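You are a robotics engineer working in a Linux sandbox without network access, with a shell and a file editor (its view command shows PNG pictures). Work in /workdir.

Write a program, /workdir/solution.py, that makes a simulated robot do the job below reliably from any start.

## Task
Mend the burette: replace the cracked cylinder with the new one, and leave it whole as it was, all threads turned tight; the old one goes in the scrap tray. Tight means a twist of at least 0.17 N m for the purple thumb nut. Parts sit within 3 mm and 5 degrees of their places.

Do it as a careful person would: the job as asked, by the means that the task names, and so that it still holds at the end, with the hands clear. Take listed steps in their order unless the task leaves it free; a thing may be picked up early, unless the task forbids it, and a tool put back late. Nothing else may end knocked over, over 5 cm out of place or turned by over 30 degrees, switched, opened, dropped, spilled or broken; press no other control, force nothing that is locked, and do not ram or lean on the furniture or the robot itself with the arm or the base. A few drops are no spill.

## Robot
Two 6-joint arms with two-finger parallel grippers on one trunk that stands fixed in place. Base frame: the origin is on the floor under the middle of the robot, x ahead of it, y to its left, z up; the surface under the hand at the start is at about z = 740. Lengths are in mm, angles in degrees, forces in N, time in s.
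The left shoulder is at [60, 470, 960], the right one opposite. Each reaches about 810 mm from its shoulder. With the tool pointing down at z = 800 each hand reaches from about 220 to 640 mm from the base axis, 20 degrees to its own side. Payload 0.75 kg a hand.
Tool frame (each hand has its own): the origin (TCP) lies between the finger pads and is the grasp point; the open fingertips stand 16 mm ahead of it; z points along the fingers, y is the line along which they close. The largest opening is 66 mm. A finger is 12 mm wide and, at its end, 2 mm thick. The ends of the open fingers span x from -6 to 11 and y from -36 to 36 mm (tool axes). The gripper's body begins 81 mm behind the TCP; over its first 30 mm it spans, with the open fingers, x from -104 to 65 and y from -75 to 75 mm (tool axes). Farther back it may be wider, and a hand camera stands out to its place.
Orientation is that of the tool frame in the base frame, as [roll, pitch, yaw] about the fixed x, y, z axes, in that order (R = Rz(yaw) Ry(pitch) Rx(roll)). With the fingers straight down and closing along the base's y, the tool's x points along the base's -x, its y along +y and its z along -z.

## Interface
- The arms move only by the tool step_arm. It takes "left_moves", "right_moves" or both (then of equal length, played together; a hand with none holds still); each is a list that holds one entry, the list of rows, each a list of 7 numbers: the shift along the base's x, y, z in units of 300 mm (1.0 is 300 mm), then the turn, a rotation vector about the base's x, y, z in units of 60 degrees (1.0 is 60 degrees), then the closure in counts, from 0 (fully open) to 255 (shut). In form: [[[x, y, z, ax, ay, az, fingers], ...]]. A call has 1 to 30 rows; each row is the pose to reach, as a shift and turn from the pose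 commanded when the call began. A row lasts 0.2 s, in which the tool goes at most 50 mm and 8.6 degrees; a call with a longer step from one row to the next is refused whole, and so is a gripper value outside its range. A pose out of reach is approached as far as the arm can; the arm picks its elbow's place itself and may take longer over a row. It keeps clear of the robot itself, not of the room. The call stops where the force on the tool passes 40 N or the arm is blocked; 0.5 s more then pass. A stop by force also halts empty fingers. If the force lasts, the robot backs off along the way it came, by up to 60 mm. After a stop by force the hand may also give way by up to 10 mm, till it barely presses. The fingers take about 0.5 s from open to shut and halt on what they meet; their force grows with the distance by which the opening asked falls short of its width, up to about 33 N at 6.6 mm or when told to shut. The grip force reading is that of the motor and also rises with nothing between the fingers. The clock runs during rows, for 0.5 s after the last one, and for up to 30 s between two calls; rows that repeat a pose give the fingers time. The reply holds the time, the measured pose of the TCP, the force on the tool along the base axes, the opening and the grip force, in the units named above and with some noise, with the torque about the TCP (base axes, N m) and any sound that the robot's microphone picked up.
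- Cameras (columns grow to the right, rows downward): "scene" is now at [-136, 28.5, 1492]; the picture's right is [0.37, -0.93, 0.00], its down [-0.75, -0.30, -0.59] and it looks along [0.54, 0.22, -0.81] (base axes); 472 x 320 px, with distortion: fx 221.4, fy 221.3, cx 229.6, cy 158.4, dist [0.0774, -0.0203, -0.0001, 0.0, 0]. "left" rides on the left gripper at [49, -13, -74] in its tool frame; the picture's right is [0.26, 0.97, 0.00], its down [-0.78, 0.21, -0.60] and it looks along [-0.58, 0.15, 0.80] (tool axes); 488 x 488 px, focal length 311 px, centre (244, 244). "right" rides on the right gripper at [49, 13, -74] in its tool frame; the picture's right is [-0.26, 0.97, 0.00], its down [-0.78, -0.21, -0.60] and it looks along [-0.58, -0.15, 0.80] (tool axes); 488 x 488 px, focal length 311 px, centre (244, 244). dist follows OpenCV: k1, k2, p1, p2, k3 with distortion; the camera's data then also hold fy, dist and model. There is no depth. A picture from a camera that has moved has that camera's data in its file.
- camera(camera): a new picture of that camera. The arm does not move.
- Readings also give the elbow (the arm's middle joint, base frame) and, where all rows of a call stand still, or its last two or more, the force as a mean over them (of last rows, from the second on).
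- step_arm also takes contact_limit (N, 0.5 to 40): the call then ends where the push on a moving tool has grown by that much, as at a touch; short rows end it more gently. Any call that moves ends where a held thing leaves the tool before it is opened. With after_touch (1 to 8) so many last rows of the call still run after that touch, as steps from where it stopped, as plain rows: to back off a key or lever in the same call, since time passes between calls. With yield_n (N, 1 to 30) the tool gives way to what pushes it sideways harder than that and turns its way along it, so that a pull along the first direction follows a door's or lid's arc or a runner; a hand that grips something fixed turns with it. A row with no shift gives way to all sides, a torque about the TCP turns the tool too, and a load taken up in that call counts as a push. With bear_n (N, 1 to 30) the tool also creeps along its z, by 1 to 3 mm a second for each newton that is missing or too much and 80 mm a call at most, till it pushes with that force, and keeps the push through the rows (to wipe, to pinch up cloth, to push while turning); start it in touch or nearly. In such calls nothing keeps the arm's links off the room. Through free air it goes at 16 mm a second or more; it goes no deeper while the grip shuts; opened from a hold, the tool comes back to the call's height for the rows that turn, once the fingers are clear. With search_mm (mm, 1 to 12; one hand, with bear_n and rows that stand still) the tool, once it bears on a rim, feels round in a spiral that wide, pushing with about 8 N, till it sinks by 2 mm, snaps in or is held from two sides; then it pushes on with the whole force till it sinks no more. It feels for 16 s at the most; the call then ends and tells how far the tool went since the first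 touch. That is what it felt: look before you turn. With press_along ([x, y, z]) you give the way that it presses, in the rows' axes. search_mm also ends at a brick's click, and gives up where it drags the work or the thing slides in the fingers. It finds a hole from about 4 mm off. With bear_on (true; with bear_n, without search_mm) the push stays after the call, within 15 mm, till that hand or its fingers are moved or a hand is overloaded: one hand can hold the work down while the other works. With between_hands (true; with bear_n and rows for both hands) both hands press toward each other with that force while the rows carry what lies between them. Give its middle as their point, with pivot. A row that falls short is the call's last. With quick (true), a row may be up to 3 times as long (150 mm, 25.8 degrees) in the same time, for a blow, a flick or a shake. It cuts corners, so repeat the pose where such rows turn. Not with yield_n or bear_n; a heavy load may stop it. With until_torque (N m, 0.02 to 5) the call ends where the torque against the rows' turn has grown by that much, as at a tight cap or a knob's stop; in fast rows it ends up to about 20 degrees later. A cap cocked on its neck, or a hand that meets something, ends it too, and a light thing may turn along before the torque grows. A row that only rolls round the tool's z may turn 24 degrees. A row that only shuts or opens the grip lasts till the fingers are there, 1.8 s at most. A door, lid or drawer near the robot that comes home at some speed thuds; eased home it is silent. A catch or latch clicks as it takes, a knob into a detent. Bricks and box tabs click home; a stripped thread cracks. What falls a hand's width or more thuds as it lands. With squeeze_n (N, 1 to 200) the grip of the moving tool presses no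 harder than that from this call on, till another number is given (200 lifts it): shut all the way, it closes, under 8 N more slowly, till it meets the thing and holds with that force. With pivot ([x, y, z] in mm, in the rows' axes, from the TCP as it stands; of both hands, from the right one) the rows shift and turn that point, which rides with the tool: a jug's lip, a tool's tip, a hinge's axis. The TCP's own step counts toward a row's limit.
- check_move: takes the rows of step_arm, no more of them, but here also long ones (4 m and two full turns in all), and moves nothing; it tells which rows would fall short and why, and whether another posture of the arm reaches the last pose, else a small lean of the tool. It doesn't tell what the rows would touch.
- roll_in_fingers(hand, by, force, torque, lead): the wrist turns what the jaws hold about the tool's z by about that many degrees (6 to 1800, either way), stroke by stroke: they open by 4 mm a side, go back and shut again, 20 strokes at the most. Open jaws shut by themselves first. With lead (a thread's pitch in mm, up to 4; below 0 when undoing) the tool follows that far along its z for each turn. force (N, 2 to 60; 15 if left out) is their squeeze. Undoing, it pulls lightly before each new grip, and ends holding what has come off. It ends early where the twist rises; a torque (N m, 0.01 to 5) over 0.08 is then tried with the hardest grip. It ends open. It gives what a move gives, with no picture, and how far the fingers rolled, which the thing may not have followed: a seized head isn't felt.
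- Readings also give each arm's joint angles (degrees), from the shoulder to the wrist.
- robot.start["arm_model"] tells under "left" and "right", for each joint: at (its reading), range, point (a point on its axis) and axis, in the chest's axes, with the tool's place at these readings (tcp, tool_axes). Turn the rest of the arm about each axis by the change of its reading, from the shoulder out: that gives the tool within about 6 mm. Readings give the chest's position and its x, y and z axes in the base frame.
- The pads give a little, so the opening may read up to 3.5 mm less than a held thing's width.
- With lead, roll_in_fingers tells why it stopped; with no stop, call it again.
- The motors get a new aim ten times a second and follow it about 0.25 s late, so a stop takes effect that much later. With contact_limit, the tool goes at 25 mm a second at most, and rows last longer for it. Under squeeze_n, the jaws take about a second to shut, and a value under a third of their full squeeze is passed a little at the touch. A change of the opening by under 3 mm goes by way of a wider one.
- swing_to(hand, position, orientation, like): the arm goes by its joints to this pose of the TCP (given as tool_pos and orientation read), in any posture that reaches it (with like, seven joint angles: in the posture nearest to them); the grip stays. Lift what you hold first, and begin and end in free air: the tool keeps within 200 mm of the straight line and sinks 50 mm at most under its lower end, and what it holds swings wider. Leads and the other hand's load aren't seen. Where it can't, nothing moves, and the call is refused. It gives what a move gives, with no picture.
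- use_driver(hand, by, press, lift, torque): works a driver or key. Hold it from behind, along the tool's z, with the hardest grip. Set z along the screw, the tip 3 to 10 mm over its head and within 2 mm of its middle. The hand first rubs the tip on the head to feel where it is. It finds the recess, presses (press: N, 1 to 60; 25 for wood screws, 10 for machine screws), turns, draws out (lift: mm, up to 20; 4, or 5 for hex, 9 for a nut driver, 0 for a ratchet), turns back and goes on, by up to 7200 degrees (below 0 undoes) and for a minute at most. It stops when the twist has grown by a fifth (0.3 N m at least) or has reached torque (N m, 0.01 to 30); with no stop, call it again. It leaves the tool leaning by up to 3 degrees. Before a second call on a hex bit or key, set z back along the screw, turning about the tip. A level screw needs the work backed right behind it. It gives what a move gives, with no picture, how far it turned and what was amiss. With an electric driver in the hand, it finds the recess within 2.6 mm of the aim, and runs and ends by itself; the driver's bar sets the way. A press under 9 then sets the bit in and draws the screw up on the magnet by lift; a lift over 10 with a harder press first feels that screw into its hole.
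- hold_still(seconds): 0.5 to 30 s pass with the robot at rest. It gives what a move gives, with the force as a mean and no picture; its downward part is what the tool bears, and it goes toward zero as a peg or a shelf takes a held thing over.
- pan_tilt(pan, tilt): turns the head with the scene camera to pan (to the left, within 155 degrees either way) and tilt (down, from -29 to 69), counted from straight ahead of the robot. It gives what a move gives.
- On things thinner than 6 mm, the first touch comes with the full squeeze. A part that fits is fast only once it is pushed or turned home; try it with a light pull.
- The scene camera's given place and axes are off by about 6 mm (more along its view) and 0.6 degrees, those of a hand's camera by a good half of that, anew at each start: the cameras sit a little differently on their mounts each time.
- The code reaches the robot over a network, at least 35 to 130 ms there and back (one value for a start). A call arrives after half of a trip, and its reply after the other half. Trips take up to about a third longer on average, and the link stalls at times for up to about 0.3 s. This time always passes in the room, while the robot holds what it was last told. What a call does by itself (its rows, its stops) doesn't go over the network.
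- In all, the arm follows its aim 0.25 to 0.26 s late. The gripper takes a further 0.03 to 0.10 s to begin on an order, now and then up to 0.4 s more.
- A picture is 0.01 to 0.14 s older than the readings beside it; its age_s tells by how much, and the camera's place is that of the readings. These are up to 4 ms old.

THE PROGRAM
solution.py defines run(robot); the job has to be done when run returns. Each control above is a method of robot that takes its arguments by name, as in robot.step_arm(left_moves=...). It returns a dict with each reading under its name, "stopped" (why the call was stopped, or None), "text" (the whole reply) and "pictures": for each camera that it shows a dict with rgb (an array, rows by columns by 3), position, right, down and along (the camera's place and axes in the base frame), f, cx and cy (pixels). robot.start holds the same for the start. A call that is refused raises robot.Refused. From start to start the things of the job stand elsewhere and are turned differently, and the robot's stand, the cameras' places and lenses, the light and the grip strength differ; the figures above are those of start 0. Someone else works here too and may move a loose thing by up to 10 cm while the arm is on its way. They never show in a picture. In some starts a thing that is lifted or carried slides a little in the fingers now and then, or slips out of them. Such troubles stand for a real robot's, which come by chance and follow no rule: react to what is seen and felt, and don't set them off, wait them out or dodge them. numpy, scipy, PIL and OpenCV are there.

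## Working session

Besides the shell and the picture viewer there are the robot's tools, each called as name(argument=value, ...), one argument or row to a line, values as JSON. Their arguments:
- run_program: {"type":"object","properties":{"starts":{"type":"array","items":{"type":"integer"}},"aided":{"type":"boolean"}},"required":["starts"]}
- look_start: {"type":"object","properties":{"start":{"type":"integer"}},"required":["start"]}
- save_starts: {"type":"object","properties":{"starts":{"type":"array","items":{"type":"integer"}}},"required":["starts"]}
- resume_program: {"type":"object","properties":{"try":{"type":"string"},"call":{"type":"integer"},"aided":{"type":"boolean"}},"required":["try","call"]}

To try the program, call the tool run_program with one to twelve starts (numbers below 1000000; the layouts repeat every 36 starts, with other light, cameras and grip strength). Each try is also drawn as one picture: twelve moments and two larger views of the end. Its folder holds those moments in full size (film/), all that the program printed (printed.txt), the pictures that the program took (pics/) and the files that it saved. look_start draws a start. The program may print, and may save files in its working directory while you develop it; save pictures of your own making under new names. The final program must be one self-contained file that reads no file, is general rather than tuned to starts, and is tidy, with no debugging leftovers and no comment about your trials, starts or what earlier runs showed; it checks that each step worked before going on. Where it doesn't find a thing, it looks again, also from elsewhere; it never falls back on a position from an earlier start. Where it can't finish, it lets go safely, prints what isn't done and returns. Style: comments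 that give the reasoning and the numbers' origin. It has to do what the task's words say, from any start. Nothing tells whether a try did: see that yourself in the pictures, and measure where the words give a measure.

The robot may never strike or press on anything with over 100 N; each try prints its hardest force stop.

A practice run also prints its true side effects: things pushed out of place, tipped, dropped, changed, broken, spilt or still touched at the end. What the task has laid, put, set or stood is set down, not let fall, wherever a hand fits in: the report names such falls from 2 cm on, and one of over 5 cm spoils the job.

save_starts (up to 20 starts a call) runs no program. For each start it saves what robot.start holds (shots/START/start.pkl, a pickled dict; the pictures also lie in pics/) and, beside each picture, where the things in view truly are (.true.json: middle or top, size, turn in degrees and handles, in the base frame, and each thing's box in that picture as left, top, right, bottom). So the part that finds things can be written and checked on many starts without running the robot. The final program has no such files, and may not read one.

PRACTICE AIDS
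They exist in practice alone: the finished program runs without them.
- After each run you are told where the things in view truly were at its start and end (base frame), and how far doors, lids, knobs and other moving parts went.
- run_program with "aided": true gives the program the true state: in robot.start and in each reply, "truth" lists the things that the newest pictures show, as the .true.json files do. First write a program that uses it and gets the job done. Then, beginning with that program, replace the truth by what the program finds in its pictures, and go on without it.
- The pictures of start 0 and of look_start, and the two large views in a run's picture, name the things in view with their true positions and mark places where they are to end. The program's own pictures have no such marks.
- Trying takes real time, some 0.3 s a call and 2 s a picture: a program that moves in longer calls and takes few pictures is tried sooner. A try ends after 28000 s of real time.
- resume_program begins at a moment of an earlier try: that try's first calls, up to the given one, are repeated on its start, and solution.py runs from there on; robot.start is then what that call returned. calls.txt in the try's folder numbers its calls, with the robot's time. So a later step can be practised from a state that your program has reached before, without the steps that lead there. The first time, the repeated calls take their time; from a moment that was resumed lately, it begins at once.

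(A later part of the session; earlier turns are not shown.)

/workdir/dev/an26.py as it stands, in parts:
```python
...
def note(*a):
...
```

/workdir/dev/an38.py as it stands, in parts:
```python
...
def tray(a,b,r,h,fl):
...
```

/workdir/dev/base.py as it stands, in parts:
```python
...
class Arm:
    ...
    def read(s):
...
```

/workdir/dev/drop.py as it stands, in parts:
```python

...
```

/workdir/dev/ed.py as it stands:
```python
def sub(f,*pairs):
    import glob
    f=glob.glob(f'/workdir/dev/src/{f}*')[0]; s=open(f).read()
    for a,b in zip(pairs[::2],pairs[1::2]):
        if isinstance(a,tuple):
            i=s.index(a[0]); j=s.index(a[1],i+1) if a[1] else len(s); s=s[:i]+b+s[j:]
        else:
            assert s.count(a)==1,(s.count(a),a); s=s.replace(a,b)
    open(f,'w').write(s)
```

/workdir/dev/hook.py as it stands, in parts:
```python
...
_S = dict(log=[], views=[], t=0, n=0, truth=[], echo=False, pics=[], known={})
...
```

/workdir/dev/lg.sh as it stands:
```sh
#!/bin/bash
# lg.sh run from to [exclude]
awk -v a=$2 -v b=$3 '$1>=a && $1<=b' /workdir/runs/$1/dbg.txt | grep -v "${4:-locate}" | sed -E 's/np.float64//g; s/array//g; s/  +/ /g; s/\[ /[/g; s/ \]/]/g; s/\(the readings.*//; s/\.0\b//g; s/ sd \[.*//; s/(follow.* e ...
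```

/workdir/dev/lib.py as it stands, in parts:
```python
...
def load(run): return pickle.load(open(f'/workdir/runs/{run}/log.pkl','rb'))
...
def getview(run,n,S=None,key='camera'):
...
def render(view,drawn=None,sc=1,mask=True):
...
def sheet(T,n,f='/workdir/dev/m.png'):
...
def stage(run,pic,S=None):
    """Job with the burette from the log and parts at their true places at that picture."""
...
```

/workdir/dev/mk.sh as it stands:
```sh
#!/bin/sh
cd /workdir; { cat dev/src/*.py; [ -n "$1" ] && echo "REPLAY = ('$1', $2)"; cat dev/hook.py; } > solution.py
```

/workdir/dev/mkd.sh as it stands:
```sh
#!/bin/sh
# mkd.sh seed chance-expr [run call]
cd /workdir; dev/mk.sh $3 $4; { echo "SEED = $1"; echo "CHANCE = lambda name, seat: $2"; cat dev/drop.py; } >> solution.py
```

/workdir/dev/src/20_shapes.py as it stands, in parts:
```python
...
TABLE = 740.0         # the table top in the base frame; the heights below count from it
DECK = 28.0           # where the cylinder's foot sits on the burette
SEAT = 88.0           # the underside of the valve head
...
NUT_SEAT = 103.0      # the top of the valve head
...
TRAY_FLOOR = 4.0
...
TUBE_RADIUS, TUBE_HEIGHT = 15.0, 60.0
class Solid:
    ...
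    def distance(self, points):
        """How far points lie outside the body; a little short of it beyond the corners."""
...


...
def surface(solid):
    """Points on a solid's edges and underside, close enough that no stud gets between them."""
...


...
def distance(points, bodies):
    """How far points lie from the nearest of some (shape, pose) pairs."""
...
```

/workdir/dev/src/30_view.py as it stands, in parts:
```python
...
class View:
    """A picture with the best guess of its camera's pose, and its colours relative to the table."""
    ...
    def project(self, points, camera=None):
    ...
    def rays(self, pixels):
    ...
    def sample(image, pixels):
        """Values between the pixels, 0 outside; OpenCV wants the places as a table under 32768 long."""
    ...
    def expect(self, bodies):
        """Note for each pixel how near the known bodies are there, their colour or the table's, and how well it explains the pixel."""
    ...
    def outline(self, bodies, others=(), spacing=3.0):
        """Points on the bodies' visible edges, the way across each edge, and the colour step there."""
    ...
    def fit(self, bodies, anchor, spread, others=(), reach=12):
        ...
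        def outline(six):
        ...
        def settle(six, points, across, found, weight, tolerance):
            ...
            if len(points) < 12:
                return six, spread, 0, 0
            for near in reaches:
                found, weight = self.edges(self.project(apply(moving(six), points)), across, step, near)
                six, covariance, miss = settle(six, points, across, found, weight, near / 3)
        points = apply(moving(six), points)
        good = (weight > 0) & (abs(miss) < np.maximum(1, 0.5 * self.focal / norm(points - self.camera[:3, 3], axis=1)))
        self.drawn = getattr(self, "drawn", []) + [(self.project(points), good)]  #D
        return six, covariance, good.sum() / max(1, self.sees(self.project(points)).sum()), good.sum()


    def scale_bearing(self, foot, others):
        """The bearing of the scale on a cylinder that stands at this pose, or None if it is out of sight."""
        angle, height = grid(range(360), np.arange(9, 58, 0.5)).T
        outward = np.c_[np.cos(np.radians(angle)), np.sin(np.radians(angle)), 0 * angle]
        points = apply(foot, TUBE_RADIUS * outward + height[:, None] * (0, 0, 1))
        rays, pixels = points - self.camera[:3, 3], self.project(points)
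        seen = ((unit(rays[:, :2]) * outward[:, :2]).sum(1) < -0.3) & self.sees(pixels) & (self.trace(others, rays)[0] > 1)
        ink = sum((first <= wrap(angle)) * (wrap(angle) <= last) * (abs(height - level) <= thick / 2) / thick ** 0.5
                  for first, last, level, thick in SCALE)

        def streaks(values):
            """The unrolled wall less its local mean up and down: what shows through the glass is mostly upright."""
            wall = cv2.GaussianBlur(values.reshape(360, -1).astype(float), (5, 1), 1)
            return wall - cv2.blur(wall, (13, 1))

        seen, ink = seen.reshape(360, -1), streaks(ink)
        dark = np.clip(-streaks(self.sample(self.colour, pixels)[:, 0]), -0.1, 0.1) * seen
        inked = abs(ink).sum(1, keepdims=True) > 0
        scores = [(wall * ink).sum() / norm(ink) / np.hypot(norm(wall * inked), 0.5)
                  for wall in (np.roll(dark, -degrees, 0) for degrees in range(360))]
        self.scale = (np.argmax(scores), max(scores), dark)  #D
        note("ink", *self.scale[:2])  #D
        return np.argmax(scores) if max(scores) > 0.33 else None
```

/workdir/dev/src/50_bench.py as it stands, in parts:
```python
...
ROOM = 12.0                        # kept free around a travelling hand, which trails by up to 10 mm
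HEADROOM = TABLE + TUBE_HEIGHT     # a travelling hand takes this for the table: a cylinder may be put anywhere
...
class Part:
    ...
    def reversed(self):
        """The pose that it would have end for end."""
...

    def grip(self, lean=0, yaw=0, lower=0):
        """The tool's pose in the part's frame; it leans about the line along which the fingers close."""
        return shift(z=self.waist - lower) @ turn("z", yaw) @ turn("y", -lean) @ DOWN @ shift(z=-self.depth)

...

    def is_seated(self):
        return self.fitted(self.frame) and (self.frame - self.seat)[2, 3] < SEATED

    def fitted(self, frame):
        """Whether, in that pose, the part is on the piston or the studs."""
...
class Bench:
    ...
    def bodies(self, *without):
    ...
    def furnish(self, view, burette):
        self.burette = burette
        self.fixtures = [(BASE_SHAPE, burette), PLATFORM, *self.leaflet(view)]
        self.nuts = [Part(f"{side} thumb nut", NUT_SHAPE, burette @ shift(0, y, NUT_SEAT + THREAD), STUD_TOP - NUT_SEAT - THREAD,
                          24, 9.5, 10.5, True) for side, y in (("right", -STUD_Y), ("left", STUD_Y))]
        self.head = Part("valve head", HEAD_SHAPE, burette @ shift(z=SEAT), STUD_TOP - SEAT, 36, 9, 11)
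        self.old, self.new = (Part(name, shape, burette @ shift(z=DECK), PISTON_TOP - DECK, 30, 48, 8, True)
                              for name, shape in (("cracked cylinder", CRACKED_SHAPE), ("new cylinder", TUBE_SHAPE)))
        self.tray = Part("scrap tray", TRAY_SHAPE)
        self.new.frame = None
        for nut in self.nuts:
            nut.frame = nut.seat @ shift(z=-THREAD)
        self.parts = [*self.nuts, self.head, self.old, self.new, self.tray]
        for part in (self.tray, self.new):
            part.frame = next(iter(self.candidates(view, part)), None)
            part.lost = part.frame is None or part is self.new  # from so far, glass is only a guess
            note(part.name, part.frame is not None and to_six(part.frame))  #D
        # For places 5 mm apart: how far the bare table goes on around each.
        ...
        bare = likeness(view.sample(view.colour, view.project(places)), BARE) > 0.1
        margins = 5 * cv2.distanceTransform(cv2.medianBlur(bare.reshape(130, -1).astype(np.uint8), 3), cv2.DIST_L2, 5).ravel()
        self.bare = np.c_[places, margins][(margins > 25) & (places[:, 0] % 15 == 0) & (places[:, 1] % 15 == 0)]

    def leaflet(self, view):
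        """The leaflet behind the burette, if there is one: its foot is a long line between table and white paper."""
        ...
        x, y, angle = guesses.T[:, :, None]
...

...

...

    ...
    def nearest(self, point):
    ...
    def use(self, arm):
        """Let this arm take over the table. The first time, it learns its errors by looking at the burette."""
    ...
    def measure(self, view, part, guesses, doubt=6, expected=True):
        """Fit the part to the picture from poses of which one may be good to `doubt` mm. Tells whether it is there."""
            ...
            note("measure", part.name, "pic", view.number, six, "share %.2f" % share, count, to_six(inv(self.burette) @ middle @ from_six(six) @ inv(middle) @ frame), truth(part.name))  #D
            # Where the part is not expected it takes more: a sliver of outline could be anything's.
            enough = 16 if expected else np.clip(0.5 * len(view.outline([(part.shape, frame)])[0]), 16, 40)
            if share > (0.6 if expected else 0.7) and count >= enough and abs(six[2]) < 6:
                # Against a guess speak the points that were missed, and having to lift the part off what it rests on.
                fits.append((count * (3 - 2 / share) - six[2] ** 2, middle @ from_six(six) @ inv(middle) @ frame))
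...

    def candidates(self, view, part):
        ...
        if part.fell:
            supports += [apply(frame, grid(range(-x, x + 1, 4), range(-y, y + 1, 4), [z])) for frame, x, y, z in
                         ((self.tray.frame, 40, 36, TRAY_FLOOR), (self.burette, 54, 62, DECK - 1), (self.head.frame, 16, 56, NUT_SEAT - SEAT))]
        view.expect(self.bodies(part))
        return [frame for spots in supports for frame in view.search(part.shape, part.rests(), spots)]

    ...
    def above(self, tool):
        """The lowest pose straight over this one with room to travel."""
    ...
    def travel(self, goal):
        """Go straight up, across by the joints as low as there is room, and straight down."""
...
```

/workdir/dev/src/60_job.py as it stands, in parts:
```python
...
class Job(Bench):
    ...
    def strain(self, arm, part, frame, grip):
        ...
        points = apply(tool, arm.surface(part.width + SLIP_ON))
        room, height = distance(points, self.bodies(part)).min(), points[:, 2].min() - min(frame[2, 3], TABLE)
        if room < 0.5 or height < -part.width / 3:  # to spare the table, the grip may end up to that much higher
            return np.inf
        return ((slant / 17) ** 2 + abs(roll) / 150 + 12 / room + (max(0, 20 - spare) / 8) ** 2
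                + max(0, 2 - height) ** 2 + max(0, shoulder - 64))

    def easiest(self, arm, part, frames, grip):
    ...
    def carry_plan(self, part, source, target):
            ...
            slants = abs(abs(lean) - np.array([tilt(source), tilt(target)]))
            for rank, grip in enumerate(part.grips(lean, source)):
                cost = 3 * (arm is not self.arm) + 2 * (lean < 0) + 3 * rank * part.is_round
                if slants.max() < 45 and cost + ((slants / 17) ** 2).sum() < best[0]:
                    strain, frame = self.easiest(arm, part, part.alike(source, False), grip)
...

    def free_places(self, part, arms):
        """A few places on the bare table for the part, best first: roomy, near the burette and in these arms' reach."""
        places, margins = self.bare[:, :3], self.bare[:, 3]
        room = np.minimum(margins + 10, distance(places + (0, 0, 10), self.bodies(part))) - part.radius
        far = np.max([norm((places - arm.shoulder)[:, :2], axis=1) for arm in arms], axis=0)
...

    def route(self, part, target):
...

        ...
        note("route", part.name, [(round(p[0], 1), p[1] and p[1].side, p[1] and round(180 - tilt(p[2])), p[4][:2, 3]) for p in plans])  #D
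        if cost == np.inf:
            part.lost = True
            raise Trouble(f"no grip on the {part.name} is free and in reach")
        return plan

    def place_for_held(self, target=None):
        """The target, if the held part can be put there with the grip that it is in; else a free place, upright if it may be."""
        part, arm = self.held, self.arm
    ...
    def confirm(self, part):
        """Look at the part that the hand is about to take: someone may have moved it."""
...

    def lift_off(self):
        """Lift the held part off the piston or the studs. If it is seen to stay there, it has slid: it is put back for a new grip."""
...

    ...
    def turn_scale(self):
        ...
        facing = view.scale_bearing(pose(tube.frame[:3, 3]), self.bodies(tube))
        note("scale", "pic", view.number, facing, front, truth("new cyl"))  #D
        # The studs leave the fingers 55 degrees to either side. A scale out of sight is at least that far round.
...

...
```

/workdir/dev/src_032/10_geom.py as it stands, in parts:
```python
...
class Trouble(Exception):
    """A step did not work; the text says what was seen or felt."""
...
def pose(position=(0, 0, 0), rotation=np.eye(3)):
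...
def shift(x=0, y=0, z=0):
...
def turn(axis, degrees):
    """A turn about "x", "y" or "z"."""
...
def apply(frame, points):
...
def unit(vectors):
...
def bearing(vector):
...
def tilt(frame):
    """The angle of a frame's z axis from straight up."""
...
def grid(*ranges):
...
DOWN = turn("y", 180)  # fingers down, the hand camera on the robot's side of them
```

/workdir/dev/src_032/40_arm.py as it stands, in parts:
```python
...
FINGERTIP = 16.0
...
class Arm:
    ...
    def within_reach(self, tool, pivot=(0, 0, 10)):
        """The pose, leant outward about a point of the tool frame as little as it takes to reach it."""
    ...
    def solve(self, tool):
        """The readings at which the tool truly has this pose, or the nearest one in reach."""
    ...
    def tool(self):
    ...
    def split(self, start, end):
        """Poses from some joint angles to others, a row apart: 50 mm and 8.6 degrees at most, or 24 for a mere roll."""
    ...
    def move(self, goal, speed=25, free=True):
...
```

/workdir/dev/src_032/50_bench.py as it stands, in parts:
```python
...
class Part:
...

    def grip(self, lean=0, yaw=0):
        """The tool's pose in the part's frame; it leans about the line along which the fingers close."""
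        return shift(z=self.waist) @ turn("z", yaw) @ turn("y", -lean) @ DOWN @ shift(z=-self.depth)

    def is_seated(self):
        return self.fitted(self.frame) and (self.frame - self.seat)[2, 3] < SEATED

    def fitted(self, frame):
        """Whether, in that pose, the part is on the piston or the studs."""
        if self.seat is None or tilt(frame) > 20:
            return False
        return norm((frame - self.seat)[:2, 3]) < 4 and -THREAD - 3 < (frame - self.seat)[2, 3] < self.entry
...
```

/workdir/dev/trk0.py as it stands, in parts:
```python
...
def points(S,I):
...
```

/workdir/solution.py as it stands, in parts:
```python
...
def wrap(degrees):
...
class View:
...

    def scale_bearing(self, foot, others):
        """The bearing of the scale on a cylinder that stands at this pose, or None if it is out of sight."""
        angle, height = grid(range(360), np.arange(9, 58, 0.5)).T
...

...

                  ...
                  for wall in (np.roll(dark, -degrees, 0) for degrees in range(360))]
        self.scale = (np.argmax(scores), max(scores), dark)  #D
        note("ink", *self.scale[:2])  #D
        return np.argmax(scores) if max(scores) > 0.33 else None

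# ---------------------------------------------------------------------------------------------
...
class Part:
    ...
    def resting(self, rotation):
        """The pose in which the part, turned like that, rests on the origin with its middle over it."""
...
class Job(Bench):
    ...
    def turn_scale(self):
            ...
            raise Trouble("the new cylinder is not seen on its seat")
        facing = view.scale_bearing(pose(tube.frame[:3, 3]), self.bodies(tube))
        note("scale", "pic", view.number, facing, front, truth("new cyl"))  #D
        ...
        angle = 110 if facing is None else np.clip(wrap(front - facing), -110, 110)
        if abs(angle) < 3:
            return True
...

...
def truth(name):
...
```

```bash
cd /workdir; n=$(grep -m1 "head is not where" runs/034_start33/dbg.txt | cut -d' ' -f1); dev/lg.sh 034_start33 $((n-6)) $((n+8)) "follow" 200 | head -24; echo; n=$(grep -m1 "head is not where" runs/034_start2/dbg.txt | cut -d' ' -f1); dev/lg.sh 034_start2 $((n-3)) $((n+1)) "follow" 200 | head -14
```

```text
361 698s locate left pic 120 [-0.4 0.2 -0.1 -0. 0.0 0.0] share 0.9 421
361 698s measure new cylinder pic 120 [-0.5 -0.3 0.6 -0. -0. 0.] share 0.8 176 [-0.5 -0.3 28.6 -0. -0. 0.] [([450, 20, 798], -92, 0)]
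361 698s ink 177 0.49
361 698s scale pic 120 177 179.6 [([450, 20, 798], -92, 0)]
361 698s route valve head [((6.2), 'left', 12, ([448.42, 15.1]))]
364 704s locate left pic 121 [-0.1 0.1 -0.1 -0.0 -0.0 0.0] share 0.7 130
364 704s measure valve head pic 121 [1.0 -0.0 -0.7 1.9 -2.1 1.2] share 0.5 123 [65.2 127.7 -0.2 -0.0 -0.4 -0.3] [([515, 147, 753], -90, 0)]
364 704s measure valve head pic 121 [1.0 -0.0 -0.7 1.9 -2.1 1.2] share 0.5 123 [65.2 127.7 -0.2 -0.0 -0.4 -0.3] [([515, 147, 753], -90, 0)]
364 704s search 121 [(0.8, ([516., 142., 740.])), (0.64, ([512. , 151.81, 753.5])), (0.61, ([516. , 148.19, 753.5]))]
364 704s search 121 [(0.02, ([419.32, -132.93, 746.4])), (0.02, ([416.38, -148.66, 746.4])), (0.02, ([414.65, -136.13, 746.4]))]
364 704s search 121 [(0.02, ([438.53, -41.07, 780.5])), (0.01, ([438.5 , -45.07, 780.5])), (-0, ([442.06, -41.03, 780.5]))]
364 704s search 121 [(0.69, ([513.81, 150.73, 755.2])), (0.47, ([513.81, 150.73, 755.2])), (0.47, ([513.94, 156.54, 768.6]))]
364 704s measure valve head pic 121 [-1.6 0.4 -0.3 -0.0 -0.5 -0.7] share 0.5 122 [65.2 127.7 -0.3 -0.0 -0.5 -0.3] [([515, 147, 753], -90, 0)]
364 704s measure valve head pic 121 [3.5 -0.7 -5.4 -2.6 -5.9 -2.5] share 0.3 66 [67.0 136.0 8.0 11.3 -6.1 -1.4] [([515, 147, 753], -90, 0)]
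364 704s measure valve head pic 121 [-1.1 -7.5 -4.5 -2.7 -2.1 0.3] share 0.3 86 [65.8 125.5 9.1 -16.7 -2.2 0.4] [([515, 147, 753], -90, 0)]
364 704s measure valve head pic 121 [-1.6 8.4 -0.3 -0.0 -0.4 -0.7] share 0.5 122 [65.2 127.6 -0.3 -0.0 -0.4 -0.3] [([515, 147, 753], -90, 0)]
364 704s measure valve head pic 121 [2.1 1.0 -0.1 1.6 -14.4 -0.0] share 0.2 49 [70.8 128.5 0.1 -0.2 -14.5 15.2] [([515, 147, 753], -90, 0)]
364 704s measure valve head pic 121 [2.6 6.9 -1.0 -0.3 5.6 -0.6] share 0.2 60 [64.7 128.0 12.5 13.6 5.5 -0.9] [([515, 147, 753], -90, 0)]
364 704s measure valve head pic 121 [0.7 -3.8 -8.2 3.1 -1.7 -1.8] share 0.4 87 [65.4 132.5 7. 3.1 -1.7 -1.5] [([515, 147, 753], -90, 0)]
364 704s measure valve head pic 121 [2.8 -3.9 -8.2 4.4 -10.0 -11.9] share 0.2 57 [68.7 132.5 7.1 3.0 -10.4 3.3] [([515, 147, 753], -90, 0)]
364 704s measure valve head pic 121 [1.1 6.1 -1.7 2.1 -0.5 -4.8] share 0.2 59 [65.9 148.2 26.9 16.1 -1.0 -4.4] [([515, 147, 753], -90, 0)]
364 704s measure valve head pic 121 [1.3 12.9 -2.9 11.5 5.2 -1.6] share 0.2 54 [64.6 130.5 13.1 11.5 5.3 -1.3] [([515, 147, 753], -90, 0)]
364 704s measure valve head pic 121 [-4.7 -1.2 1.4 0.6 2.6 -1.7] share 0.1 31 [59.5 138.8 16.5 0.3 2.7 -16.4] [([515, 147, 753], -90, 0)]
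364 704s measure valve head pic 121 [0.4 -3.3 -2.6 4.7 -3.8 2.2] share 0.1 40 [61.2 139.6 25.8 -8.6 -1.6 -12.7] [([515, 147, 753], -90, 0)]

249 568s locate left pic 82 [0.4 0.3 -0.2 -0.0 0.0 -0.] share 0.9 407
249 568s measure new cylinder pic 82 [-0.1 0.1 0.4 -0. -0. 0.] share 0.8 161 [-0.1 0.1 28.4 -0. -0. 0.] [([500, 170, 798], -89, 0)]
249 568s ink 180 0.56
249 568s scale pic 82 180 179.1 [([500, 170, 798], -89, 0)]
249 568s route valve head [((6.1), 'left', 12, ([504.1 , 160.3]))]
252 574s locate left pic 83 [0.1 -0.5 0.2 -0. -0.0 0.0] share 0.8 216
252 574s measure valve head pic 83 [0.7 0.3 -0.3 0.4 -0.8 0.4] share 0.5 137 [-62.4 128.0 -0.0 -0.2 -1.1 -13.4] [([437, 297, 753], -103, 0)]
252 574s measure valve head pic 83 [0.7 0.3 -0.3 0.4 -0.8 0.4] share 0.5 137 [-62.4 128.0 -0.0 -0.2 -1.1 -13.4] [([437, 297, 753], -103, 0)]
252 574s search 83 [(0.7, ([444., 290., 740.])), (0.59, ([444., 294., 740.])), (0.58, ([448., 298., 740.]))]
252 574s search 83 [(0.02, ([439.65, 37.82, 739.7])), (-0.03, ([444.86, 40.03, 739.7])), (-0.04, ([435.94, 39.32, 739.7]))]
252 574s search 83 [(-0.18, ([483.06, 139.97, 780.5])), (-0.19, ([494.74, 144.08, 780.5])), (-0.19, ([502.99, 115.3 , 780.5]))]
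252 574s search 83 [(0.49, ([445.77, 300.7 , 755.1])), (0.46, ([448.62, 295.81, 755.2])), (0.43, ([443.73, 292.96, 755.2]))]
252 574s measure valve head pic 83 [-0.5 -0.6 -0.0 -0.4 -0.9 0.7] share 0.5 137 [-62.4 128.0 -0.0 -0.2 -1.0 -13.4] [([437, 297, 753], -103, 0)]
252 574s measure valve head pic 83 [-0.5 -4.6 -0.0 -0.4 -1. 0.7] share 0.5 136 [-62.4 128.0 -0.0 -0.2 -1.0 -13.4] [([437, 297, 753], -103, 0)]
```

```bash
cd /workdir; cat > /tmp/f.py <<'E'
exec(open('/workdir/dev/lib.py').read())
T=[]
for r,n in (('034_start33',121),('034_start2',83)):
    job,view=stage(r,n); _S['echo']=False; job.head.fell=False; job.measure(view,job.head,[job.head.frame]); u=view.project(apply(job.head.frame,job.head.middle))
    T.append(cv2.getRectSubPix(render(view,sc=2),(700,600),tuple(np.round(u*2)+.5)))
sheet(T,2)
import collections
sh=collections.defaultdict(list)
for f in glob.glob('/workdir/runs/02[6-9]_*/dbg.txt')+glob.glob('/workdir/runs/03[0-2]_*/dbg.txt'):
    seen=set()
    for m in re.finditer(r'measure (?:left |right )?(.*?) pic (\d+) \[(.*?)\] share (\S+) (\d+)',open(f).read()):
        six=np.array(m[3].split(),float)
        if (m[1],m[2]) not in seen and norm(six[:3])<2.5 and int(m[5])>40: sh[m[1]].append(float(m[4]))
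        seen.add((m[1],m[2]))
for k,v in sh.items(): print(k,len(v),np.percentile(v,(0,1,5,25,50,90)))
E
python3 /tmp/f.py
```

```text
thumb nut 780 [0.84 0.89 0.92 0.97 0.99 1.  ]
cracked cylinder 114 [0.33 0.39 0.69 0.76 0.8  0.88]
scrap tray 36 [0.37 0.42 0.53 0.67 0.77 0.87]
new cylinder 645 [0.59 0.66 0.74 0.82 0.85 0.9 ]
valve head 396 [0.66 0.7  0.73 0.81 0.86 0.93]
```

View /workdir/dev/m.png

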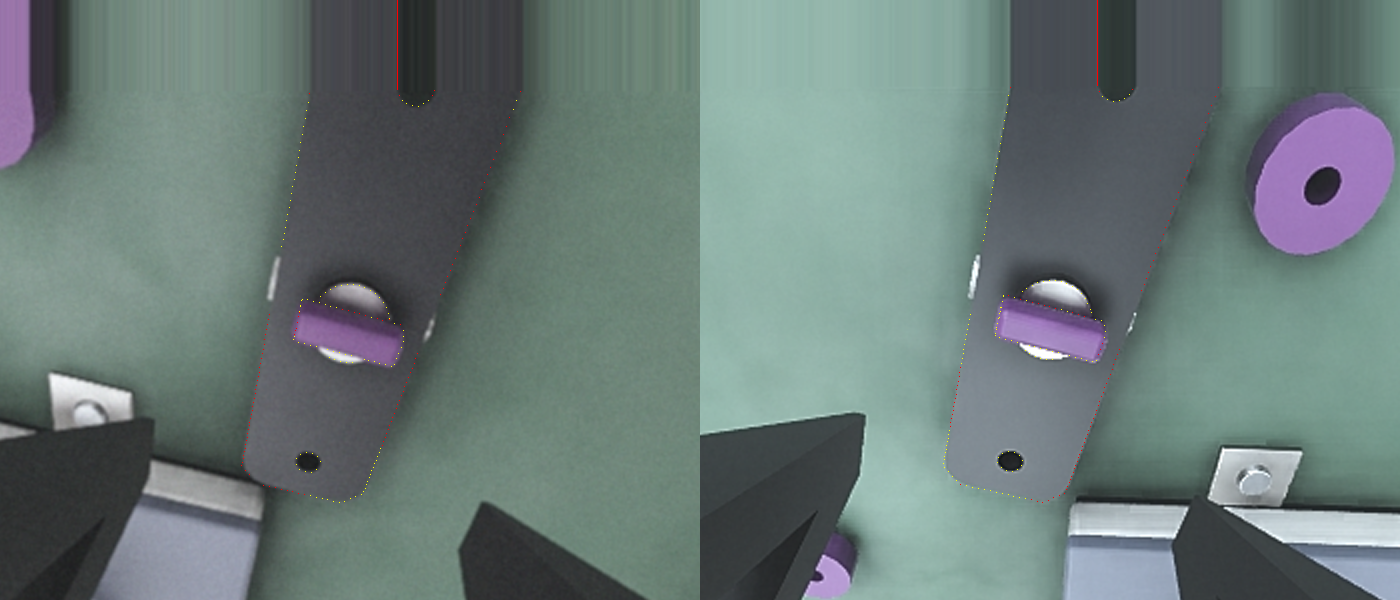

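```bash
cd /workdir; grep "ink\|scale pic" runs/034_start12/dbg.txt | sed -E 's/  +/ /g' | head -12 | cut -c1-110; cat > /tmp/f.py <<'E'
exec(open('/workdir/dev/lib.py').read())
S=load('034_start20'); last={}
for i,(n,k,o) in enumerate([(0,0,S['start'])]+S['log']):
    t=[(x['centre'],x['yaw']) for x in o.get('truth',[]) if 'shirt' in x['name']]
    if t and t!=last: print(i,o['time'],t); last=t
E
python3 /tmp/f.py; grep -h "shirt" shots/20/pics/*.true.json | head -2 | cut -c1-50; python3 -c "
import json
for c in ('scene','left','right'): print([(t['centre'],t['yaw']) for t in json.load(open(f'/workdir/shots/20/pics/000_{c}.true.json'))['things'] if 'shirt' in t['name']])"
```

```text
260 507s ink 149 0.14
260 507s scale pic 87 None -179.84 []
272 530s ink 253 0.24
272 530s scale pic 89 None -179.84 [([501.0, 170.0, 798.0], 138.0, 180)]
287 557s ink 252 0.09
287 557s scale pic 91 None -179.84 []
298 577s ink 250 0.08
298 577s scale pic 93 None -179.84 []
310 599s ink 204 0.28
310 599s scale pic 95 None -179.84 [([500.0, 169.0, 798.0], 107.0, 180)]
324 624s ink 169 0.15
324 624s scale pic 97 None -179.84 [([500.0, 170.0, 798.0], -142.0, 180)]
1 2.2 [([457.0, 605.0, 769.0], -89.0), ([452.0, 607.0, 749.0], -91.0)]
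63 128.5 [([457.0, 605.0, 769.0], -89.0)]
116 235.8 [([457.0, 605.0, 769.0], -89.0), ([452.0, 607.0, 749.0], -91.0)]
208 415.6 [([465.0, 587.0, 801.0], -92.0), ([457.0, 615.0, 749.0], -93.0)]
209 417.0 [([465.0, 586.0, 801.0], -92.0), ([457.0, 615.0, 749.0], -93.0)]
210 418.4 [([466.0, 585.0, 801.0], -93.0), ([457.0, 615.0, 749.0], -93.0)]
211 419.8 [([469.0, 579.0, 785.0], -94.0), ([459.0, 618.0, 749.0], -94.0)]
212 421.2 [([470.0, 575.0, 779.0], -95.0), ([459.0, 618.0, 749.0], -94.0)]
213 422.6 [([470.0, 574.0, 777.0], -95.0), ([459.0, 618.0, 749.0], -94.0)]
215 424.3 [([470.0, 572.0, 774.0], -95.0), ([459.0, 618.0, 749.0], -94.0)]
216 425.6 [([471.0, 572.0, 774.0], -95.0), ([459.0, 618.0, 749.0], -94.0)]
219 429.8 [([471.0, 572.0, 773.0], -95.0), ([459.0, 618.0, 749.0], -94.0)]
220 436.4 [([470.0, 564.0, 764.0], -96.0), ([459.0, 618.0, 749.0], -94.0)]
329 620.2 [([470.0, 564.0, 764.0], -96.0)]
331 624.7 [([470.0, 564.0, 764.0], -96.0), ([459.0, 618.0, 749.0], -94.0)]
362 673.4 [([470.0, 564.0, 764.0], -96.0)]
418 742.0 [([470.0, 564.0, 764.0], -96.0), ([459.0, 618.0, 749.0], -94.0)]
[]
[]
[]
```

```bash
cd /workdir; dev/lg.sh 034_start20 196 221 "locate\|measure\|search" 170; cat > /tmp/f.py <<'E'
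exec(open('/workdir/dev/lib.py').read())
S=load('034_start20'); T=[render(getview('',1,S)[0],sc=1.5)]
for v in S['views']:
    if 205<v['call']<212: T.append(render(getview('',v['n'],S)[0]))
sheet(T[:2],2)
for i in (205,207,209): o=S['log'][i][2]; print(o.get('left_elbow'),o.get('left_tool_pos'),o.get('left_orientation'))
E
python3 /tmp/f.py
```

```text
196 398s follow left [301. 304. 777.3] err [1.0 -0.2 1.4] F [1.6, -3.1, -3.5] gap 28.6 
197 398s inhand new cylinder pic 69 [0.0 -0.1 -0.0 0.0 0.0 -0.1] share 0.9 137 at [-158.6 139.4 24.4 -69.0 -69.2 -69.1] [([293, 290, 763], 179, 90)]
198 400s follow left [300.6 303.9 768.2] err [0.5 -0.3 3.8] F [-0.3, -2.1, 7.3] gap 28.6 
199 400s inhand new cylinder pic 70 [0.1 0.0 1.0 -0.1 -1.5 0.6] share 0.9 136 at [-159.5 139.4 15.8 -70.8 -70.3 -68.9] [([292, 290, 755], 179, 90)]
201 404s follow left [302.5 302.8 836.0] err [1.7 -0.9 4.5] F [-2.4, 1.3, 1] gap 46.4 
202 404s route new cylinder [((12.9), 'left', 48, ([324.79, 255.0])), ((13), 'left', 48, ([279.79, 240.0]))]
204 412s follow left [296.1 308.8 831.5] err [1.2 0.3 -0.2] F [0.7, -1.2, 0] gap 46.4 
206 414s follow left [295. 309.3 793.3] err [0.1 0.3 1.0] F [0.9, 0.1, -2.4] gap 46.4 
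208 416s follow left [293.0 307.9 763.4] err [-1.4 -1.0 2.6] F [-3.2, -2.9, 7.8] gap 46.4 
209 417s follow left [292.6 308.2 762.3] err [-1.8 -0.8 1.5] F [-5.6, -5.1, 8.5] gap 46.4 
210 418s follow left [292.3 308.1 761.7] err [-2.1 -0.9 0.9] F [-5.5, -5.4, 7.7] gap 46.4 
211 420s follow left [295.4 310.1 758.4] err [0.9 1.0 -2.3] F [4.5, -3, -0.5] gap 46.4 
212 421s follow left [296.0 310.1 760.4] err [1.5 1.0 -0.3] F [1.1, -2.1, 0.9] gap 46.4 
213 423s follow left [294.9 309.5 760.4] err [0.4 0.4 -0.3] F [0.9, -1.7, 0.7] gap 46.4 
215 424s follow left [292.9 309.6 761.2] err [-1.1 0.0 0.0] F [-1.9, -1, 1.3] gap 46.4 
216 426s follow left [295.4 309.5 761.5] err [1.3 -0.0 0.4] F [1.5, -2.6, 4.9] gap 46.4 
217 427s follow left [292.6 309.8 761.2] err [-1.4 0.3 0.0] F [-2.1, -2.2, 3.2] gap 46.4 
218 428s follow left [294.8 309.5 761.4] err [0.7 0.0 0.3] F [-0.8, -3.4, 2.5] gap 46.4 
219 430s put new cylinder 6.2 [330.0 260.2 742.6]
220 436s follow left [329.1 259.2 867.6] err [-0.9 2.1 -4.6] F [-1.6, 1.5, -4] gap 28.4 
221 436s inhand new cylinder pic 75 [0.4 -0.0 -0.3 -0.3 -0.7 0.2] share 1.0 122 at [-131.7 147.4 73.3 7.3 8.2 -89.4] [([320, 263, 842], 44, 10)]
[207.0, 458.9, 1228.0] [293.5, 317.7, 792.2] [-176.1, -42.4, -93.2]
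[241.9, 455.0, 1205.9] [291.4, 316.9, 761.1] [-175.8, -42.1, -93.8]
[243.0, 454.9, 1204.0] [290.7, 317.0, 759.4] [-176.2, -42.0, -93.9]
```

View /workdir/dev/m.png

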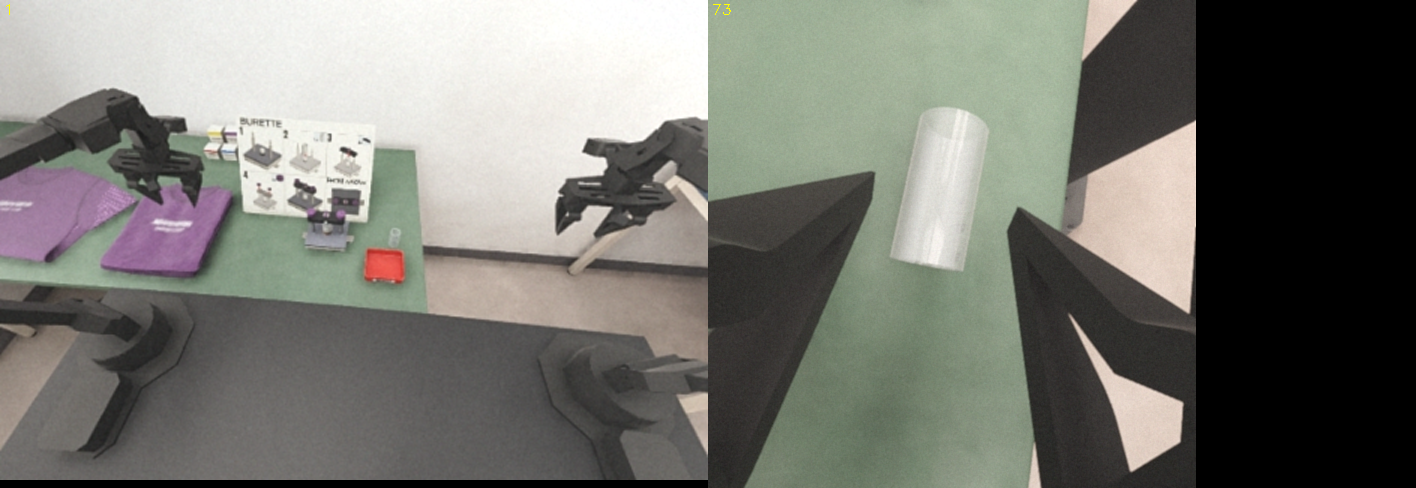

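```bash
cd /workdir; cat > /tmp/e.py <<'E'
exec(open('/workdir/dev/ed.py').read())
sub('30', '''        seen = ((unit(rays[:, :2]) * outward[:, :2]).sum(1) < -0.3)''','''        seen = ((unit(rays[:, :2]) * (outward @ foot[:2, :3].T)).sum(1) < -0.3)''',
'''good.sum()


    def scale''','''good.sum()

    def scale''')
sub('50', ('''    def grip(self, lean=0''','''    def is_seated'''),'''    def grip(self, lean=0, yaw=0):
        """The tool's pose in the part's frame; it leans about the line along which the fingers close."""
        return shift(z=self.waist) @ turn("z", yaw) @ turn("y", -lean) @ DOWN @ shift(z=-self.depth)

    def grips(self, lean, frame):
        """The grips with this lean on the part in this pose, each with how far it is off the usual spot: a fall may leave no room there."""
        if self.is_round:
            return [(off, shift(z=-off) @ self.grip(lean)) for off in (np.arange(0, self.waist, 18) if tilt(frame) > 45 else [0])]
        return [(abs(off), shift(y=off) @ self.grip(lean, yaw)) for off in ((0, -18, 18, -36, 36) if self.fell else [0]) for yaw in (-90, 90)]

''',
('''        margins = 5 * cv2''','''    def leaflet'''),'''        self.margins = 5 * cv2.distanceTransform(cv2.medianBlur(bare.reshape(130, -1).astype(np.uint8), 3), cv2.DIST_L2, 5)

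    def margin(self, points):
        return View.sample(self.margins, (points[:, 1::-1] - (-500, 150)) / 5)

''',
('''            # Where the part is not expected''','''                # Against a guess'''),
'''            # Where the part is not expected it takes more: a sliver of outline could be anything's. Of a long
            # outline less will do: from close by, a dark part's shadow blots out a whole side.
            enough = 16 if expected else np.clip(0.5 * len(view.outline([(part.shape, frame)])[0]), 16, 40)
            if share > (0.6 if expected else 0.7) - 0.15 * (count > 100) and count >= enough and abs(six[2]) < 6:
''',
('''            supports += [apply''','''        view.expect(self.bodies(part))'''),
'''            tops = (self.tray.frame, 40, 36, TRAY_FLOOR), (self.burette, 54, 62, DECK - 1), (self.head.frame, 16, 56, NUT_SEAT - SEAT)
            supports += [apply(frame, grid(range(-x, x + 1, 4), range(-y, y + 1, 4), [z])) for frame, x, y, z in tops if frame is not part.frame]
''')
sub('60', '''            for rank, grip in enumerate(part.grips(lean, source)):
                cost = 3 * (arm is not self.arm) + 2 * (lean < 0) + 3 * rank * part.is_round
''','''            for off, grip in part.grips(lean, source):
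                cost = 3 * (arm is not self.arm) + 2 * (lean < 0) + off * (1 if part.fitted(target) else 0.2)
''',
'''        return ((slant / 17) ** 2 + abs(roll) / 150 + 12 / room + (max(0, 20 - spare) / 8) ** 2
                + max(0, 2 - height) ** 2 + max(0, shoulder - 64))
''','''        # A leaning gripper's body comes low, which is safe only over the bare table.
        low = points[(points[:, 2] < HEADROOM - ROOM) & (norm(points - tool[:3, 3], axis=1) > 75)]
        cluttered = len(low) and self.margin(low).min() < 5
        return ((slant / 17) ** 2 + abs(roll) / 150 + 12 / room + (max(0, 20 - spare) / 8) ** 2
                + max(0, 2 - height) ** 2 + max(0, shoulder - 64) + 30 * cluttered)
''',
'''        places, margins = self.bare[:, :3], self.bare[:, 3]
        room = np.minimum(margins + 10, ''','''        places = grid(range(150, 800, 15), range(-495, 600, 15), [TABLE])
        places = places[self.margin(places) > 25]
        room = np.minimum(self.margin(places) + 10, ''',
'''        if cost == np.inf:
            part.lost = True
            raise Trouble(f"no grip on the {part.name} is free and in reach")
        return plan
''','''        if cost == np.inf:
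            if lie == 90:
                self.roll_free(part)
            part.lost = True
            raise Trouble(f"no grip on the {part.name} is free and in reach")
        return plan
''',
'''    def lift_off(self):''','''    def roll_free(self, part):
        """Roll a lying part by about its radius toward more room: the shut fingertips sweep across, 3 mm under its top."""
        middle, across = apply(part.frame, part.middle), unit(np.cross(part.frame[:3, 2], (0, 0, 1))) * (part.radius + 2)
        self.use(self.nearest(middle))
        arm = self.arm
        way = max((across, -across), key=lambda way: min(distance(middle + way, self.bodies(part)), 45) - norm(middle + way - arm.shoulder) / 20)
        hand = min((turn("z", bearing(side)) @ DOWN for side in (way, -way)), key=lambda hand: abs(arm.solve(pose(middle) @ hand)[5]))

        def sweep(side):
            tips = pose(apply(part.frame, part.middle) + side * way + (0, 0, part.radius - 3))
            return arm.within_reach(tips @ hand @ shift(z=-FINGERTIP), (0, 0, FINGERTIP))

        if all(distance(apply(sweep(side), arm.surface(0)), self.bodies(part)).min() > 0 for side in (-1, 1)):
            self.travel(self.above(sweep(0)))
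            self.confirm(part)
            arm.grip(0)
            arm.settle(shift(z=10) @ sweep(-1), 1.5)
            arm.settle(sweep(-1), 1)
            arm.move(sweep(1), speed=3, free=False)

    def lift_off(self):''',
'''        note("scale", "pic"''','''        if facing is None and view.scale_bearing(pose(tube.frame[:3, 3] + (0, 0, TUBE_HEIGHT)) @ DOWN, self.bodies(tube)) is not None:
            tube.frame, tube.fell = tube.reversed(), True
            raise Trouble("the new cylinder's scale is upside down")
        note("scale", "pic"''')
E
python3 /tmp/e.py; cat > /tmp/f.py <<'E'
exec(open('/workdir/dev/lib.py').read())
for r in ['034_start12']+[x.split('/')[-1] for x in sorted(glob.glob('/workdir/runs/03[12]_*'))[:14]]:
    S=load(r); out=[]
    for m in list(re.finditer(r'scale pic (\d+)',open(f'/workdir/runs/{r}/dbg.txt').read()))[:8]:
        job,view=stage(r,int(m[1])+1,S); view=getview('',int(m[1]),S)[0]; _S['echo']=False; tube=job.new
        job.measure(view,tube,[tube.seat],2)
        view.scale_bearing(pose(tube.frame[:3,3]),job.bodies(tube)); a=view.scale[1]
        view.scale_bearing(pose(tube.frame[:3,3]+(0,0,60))@DOWN,job.bodies(tube)); out.append('%.2f/%.2f'%(a,view.scale[1]))
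    print(r,*out)
E
python3 /tmp/f.py
```

```text
034_start12 0.14/0.53 0.24/0.47 0.09/0.09 0.08/0.05 0.28/0.54 0.15/0.12 0.12/0.11 0.25/0.47
031_start4010
031_start5000 0.05/0.09 0.25/0.21 0.72/0.15 0.63/0.20
031_start5001 0.08/0.09 0.56/0.36 0.66/0.28
031_start5002 0.62/0.23 0.65/0.25 0.67/0.32
031_start5003 0.31/0.03 0.08/0.10 0.06/0.09 0.39/0.16 0.42/0.15
031_start5004 0.64/0.10 0.60/0.21
031_start5005 0.22/0.17 0.71/0.14 0.68/0.29
031_start5006 0.07/0.08 0.55/0.16
031_start5007 0.06/0.04 0.06/0.11 0.62/0.23
031_start5008 0.49/0.11 0.42/0.11
031_start5009 0.04/0.07 0.04/0.12 0.50/0.14 0.55/0.18
031_start5010 0.57/0.36 0.61/0.24
032_start4010 0.13/0.10 0.09/0.08 0.55/0.35 0.52/0.15
032_start5005 0.25/0.08 0.05/0.04 0.33/0.26 0.74/0.31 0.66/0.22
```

```bash
cd /workdir; cat > /tmp/e.py <<'E'
exec(open('/workdir/dev/ed.py').read())
sub('30', '''    def scale_bearing(self, foot, others):
        """The bearing of the scale on a cylinder that stands at this pose, or None if it is out of sight."""''','''    def find_scale(self, foot, others):
        """The likeliest bearing of the scale on a cylinder in this pose, and how well the ink agrees there (1 at best)."""''',
'''        self.scale = (np.argmax(scores), max(scores), dark)  #D
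        note("ink", *self.scale[:2])  #D
        return np.argmax(scores) if max(scores) > 0.33 else None
''','''        return np.argmax(scores), max(scores)
''')
sub('60', ('''        facing = view.scale_bearing''','''        if abs(angle) < 3'''),'''        (facing, upright), (_, inverted) = (view.find_scale(pose(tube.frame[:3, 3]) @ tube.resting(way), self.bodies(tube))
                                            for way in (np.eye(4), DOWN))
        note("scale", "pic", view.number, facing, upright, inverted, front, truth("new cyl"))  #D
        if inverted > max(upright + 0.15, 0.4):  # the ticks alone agree by up to 0.36 either way up
            tube.frame, tube.fell = tube.reversed(), True
            raise Trouble("the new cylinder is upside down")
        # The studs leave the fingers 55 degrees to either side. A scale out of sight is at least that far round.
        angle = np.clip(wrap(front - facing), -110, 110) if upright > 0.33 else 110
''')
E
python3 /tmp/e.py; for s in 2 23 7; do grep -m1 "TROUBLE no grip" runs/034_start$s/dbg.txt; done; dev/mkd.sh 2 "0.8 if 'cyl' in name else 0.5 if 'head' in name else 0" 034_start2 $(grep -m1 "TROUBLE no grip" runs/034_start2/dbg.txt | cut -d' ' -f1); grep -n "^REPLAY" solution.py; sed -n 1,3p runs/034_start2/calls.txt | cut -c1-100
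```

```text
137 278s TROUBLE no grip on the cracked cylinder is free and in reach
143 281s TROUBLE no grip on the cracked cylinder is free and in reach
248 468s TROUBLE no grip on the valve head is free and in reach
1665:REPLAY = ('034_start2', 137)
1 2.1 s step_arm
2 5.0 s step_arm
3 6.2 s pan_tilt
```

resume_program(
  try="034_start2",
  call=137,
  aided=true,
)

```text
start 2: the program ran to its end; ended at 663 s after 214 calls; force stops 0; side effects: none; picture: runs/035_start2/film.png
truly, at the start (base frame, mm): new cylinder middle [469.0, -81.0, 770.0], turned -156.0 degrees; valve head middle [500.0, 170.0, 841.0], turned -90.0 degrees; purple thumb nut middle [500.0, 214.0, 850.0], turned -90.0 degrees; purple thumb nut middle [500.0, 126.0, 850.0], turned -90.0 degrees; cracked cylinder middle [500.0, 170.0, 798.0], turned -90.0 degrees; scrap top [434.0, 20.0, 744.0], turned 158.0 degrees; scrap tray middle [434.0, 20.0, 754.0], turned 158.0 degrees
truly, at the end (base frame, mm): new cylinder middle [500.0, 170.0, 798.0], turned -90.0 degrees; valve head middle [501.0, 170.0, 841.0], turned -90.0 degrees; purple thumb nut middle [500.0, 214.0, 856.0], turned -174.0 degrees; purple thumb nut middle [500.0, 126.0, 856.0], turned -167.0 degrees; cracked cylinder middle [436.0, 21.0, 774.0], turned 49.0 degrees; scrap top [435.0, 22.0, 744.0], turned 158.0 degrees; folded purple works t-shirt middle [514.0, 619.0, 766.0], turned -93.0 degrees; folded purple works t-shirt middle [507.0, 663.0, 749.0], turned -94.0 degrees
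Trying again: the left arm was stopped: held thing left the tool.
Trying again: the left arm was stopped: held thing left the tool.
Trying again: no grip on the cracked cylinder is free and in reach.
The burette is mended.
```

```bash
cd /workdir; cat > dev/shirt.py <<'E'
import sys; exec(open('/workdir/dev/lib.py').read())
S=load(sys.argv[1]); last={}; k=0
for i,(n,_,o) in enumerate([(0,0,S['start'])]+S['log']):
    t=[(x['centre'],x['yaw'],x.get('size')) for x in o.get('truth',[]) if 'shirt' in x['name']][:1]
    if t and t!=last and k<4: print(i,o['time'],t,o.get('left_tool_pos'),o.get('left_orientation')); last=t; k+=1
E
python3 dev/shirt.py 035_start2; dev/lg.sh 035_start2 137 200 "locate\|measure\|search\|inhand" 150 | head -50
```

```text
1 2.1 [([507.0, 655.0, 769.0], -89.0, [286.0, 372.0, 20.0])] [290.4, 400.7, 1041.9] [-179.9, 0.2, 179.9]
175 394.3 [([511.0, 646.0, 790.0], -90.0, [286.0, 372.0, 20.0])] [354.1, 355.9, 761.4] [-177.7, -40.8, -95.1]
176 395.7 [([514.0, 639.0, 799.0], -92.0, [286.0, 372.0, 20.0])] [351.3, 357.2, 758.2] [-178.1, -40.8, -95.4]
178 397.5 [([515.0, 639.0, 799.0], -93.0, [286.0, 372.0, 20.0])] [352.8, 358.2, 758.2] [-178.1, -41.0, -94.8]
137 278s route cracked cylinder [(inf, None, None, ([339.79, 105.0])), (inf, None, None, ([339.79, 285.0])), ((inf), None, None, ([315. , 105.4])), ((
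138 311s follow left [415.2 33.2 838.5] err [1.2 0.0 6.0] F [-3.4, 4.3, 0.8] gap 65.2 
141 315s follow left [397.4 35.8 798.3] err [1.3 0.3 1.1] F [7.6, -9.7, 0.7] gap 0 
142 316s follow left [394.9 35.7 794.7] err [-1.2 0.2 -2.4] F [-6.9, 8.3, -1.7] gap 0 
143 318s follow left [396.1 35.3 795.8] err [-0.0 -0.1 -1.2] F [7.6, -11.3, -0.3] gap 0 
144 319s follow left [395.2 36.3 786.6] err [-0.8 0.9 -0.5] F [-6.4, 9.8, -1.9] gap 0 
145 320s follow left [395.7 35.3 787.5] err [-0.3 -0.0 0.3] F [-1, 2, -1.4] gap 0 
146 324s follow left [430.0 31.5 790.5] err [-0.1 -0.6 3.4] F [-2.4, 3.3, -0.2] gap 0 
146 324s TROUBLE no grip on the cracked cylinder is free and in reach
147 326s follow left [430.7 30.2 832.2] err [0.6 -1.3 1.6] F [-6.5, 6.3, -1.2] gap 0 
148 329s follow left [345.6 68.0 941.1] err [2.5 -2.6 -1.6] F [6.3, -7.3, 0.2] gap 0 
150 331s route cracked cylinder [(inf, None, None, ([339.79, 105.0])), (inf, None, None, ([339.79, 285.0])), ((124.4), 'left', 84, ([315. , 105.4])), 
152 360s follow left [427.0 11.8 837.8] err [-0.2 -1.6 6.8] F [-12.6, 13.8, -1.1] gap 46.1 
154 362s follow left [426.6 12.6 801.4] err [0.7 -1.4 2.5] F [-10.3, 12.2, 0.2] gap 46.1 
156 364s follow left [425.2 14.2 765.8] err [-0.6 0.5 -0.9] F [-9.5, 11, -0.1] gap 46.1 
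157 366s follow left [426.7 13.2 766.5] err [0.8 -0.4 -0.2] F [10, -12.2, -2.2] gap 46.1 
159 368s put cracked cylinder 1.0 [359.5 300. 755.1]
160 372s follow left [356.8 312.3 832.3] err [-2.9 0.1 -5.9] F [5.3, -1.9, -6.8] gap 29.1 
162 374s follow left [361. 312.5 773.3] err [1.2 0.1 3.0] F [4.2, -1.9, -2.3] gap 29.1 
163 376s follow left [359.7 311.7 770.0] err [-0.0 -0.6 -0.2] F [0.6, -0.5, -3.5] gap 29.1 
165 378s follow left [359.9 311.8 761.4] err [0.2 -0.5 2.6] F [-2.1, 1.3, 3.6] gap 29.1 
168 382s follow left [361.5 311.6 835.7] err [0.9 0.0 3.0] F [-0.5, -0.5, -1.1] gap 46.1 
169 382s route cracked cylinder [((12.8), 'left', 48, ([339.79, 105.0])), ((12.8), 'left', 48, ([339.79, 285.0]))]
171 390s follow left [361.1 352.1 829.4] err [-3.4 -0.5 -1.5] F [-3.8, -1, -1.9] gap 46.1 
173 392s follow left [362.6 354.5 792.2] err [-0.7 0.0 0.7] F [1.1, -0.3, -1] gap 46.1 
175 394s follow left [365.8 352.0 763.5] err [2.4 -2.1 3.4] F [-5.1, -5.5, 9.3] gap 46.1 
176 396s follow left [363.0 353.3 760.3] err [-0.3 -0.9 0.2] F [-5.1, -4.4, 3] gap 46.1 
178 398s follow left [364.5 354.4 760.3] err [1.3 -0.1 0.3] F [-0.3, -3.1, 4.2] gap 46.1 
179 399s follow left [364.2 354.5 760.3] err [1.0 -0.0 0.3] F [-0.1, -2.1, 0.7] gap 46.1 
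180 400s follow left [364.6 354.5 760.4] err [1.4 -0.0 0.4] F [0.5, -1.3, 2.5] gap 46.1 
181 402s follow left [364.4 354.5 760.3] err [1.2 -0.0 0.3] F [1.7, -1.5, 2.2] gap 46.1 
182 403s follow left [363.0 355.2 760.2] err [-0.1 0.7 0.2] F [-4.6, -2.1, 1.7] gap 46.1 
183 404s put cracked cylinder 6.1 [345.0 110.2 742.6]
185 412s follow left [347.2 111.1 867.0] err [2.2 4.2 -5.9] F [-5.1, 4.3, -4] gap 28.7 
187 421s follow left [348.3 106.8 808.1] err [3.4 -1.2 3.6] F [0.1, -0.3, -0.4] gap 28.7 
188 423s follow left [343.8 109.5 801.5] err [-1.0 1.3 -2.8] F [3, -1.7, -2.8] gap 28.7 
189 424s follow left [345.1 107.4 804.4] err [0.2 -0.6 0.0] F [2.4, -0.8, -3.1] gap 28.7 
191 426s follow left [344.2 107.0 796.4] err [-0.5 -1.1 3.4] F [-3.8, 3.9, 3] gap 28.7 
194 430s follow left [344.5 106.4 835.9] err [0.6 -0.2 0.4] F [-1.4, -0.3, -0.6] gap 46.8 
195 435s follow left [275.4 174.5 940.1] err [-0.2 0.7 -2.6] F [0.8, 1.4, -2.6] gap 46.8 
197 436s route cracked cylinder [((1.2), 'left', 6, ([439.84, 9.8]))]
199 448s follow left [343.5 108.2 834.6] err [-1.0 0.9 4.2] F [-6.3, 8.6, 1.9] gap 46.8 
```

```bash
cd /workdir; cat > /tmp/e.py <<'E'
exec(open('/workdir/dev/ed.py').read())
sub('60', ('''        room, height = distance(points''','''        return ((slant'''),'''        rooms = distance(points, self.bodies(part))
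        room, height = rooms.min(), points[:, 2].min() - min(frame[2, 3], TABLE)
        if room < 0.5 or height < -part.width / 3:  # to spare the table, the grip may end up to that much higher
            return np.inf
        # A leaning gripper's body comes low, and goes on for 40 mm beyond these points: keep it off unknown things.
        low = points[(points[:, 2] < HEADROOM - ROOM) & (norm(points - tool[:3, 3], axis=1) > 75) & (rooms > 60)]
        cluttered = len(low) and self.margin(low).min() < 40
''')
E
python3 /tmp/e.py; dev/mkd.sh 2 "0.8 if 'cyl' in name else 0.5 if 'head' in name else 0" 034_start7 248
```

```text
(no output)
```

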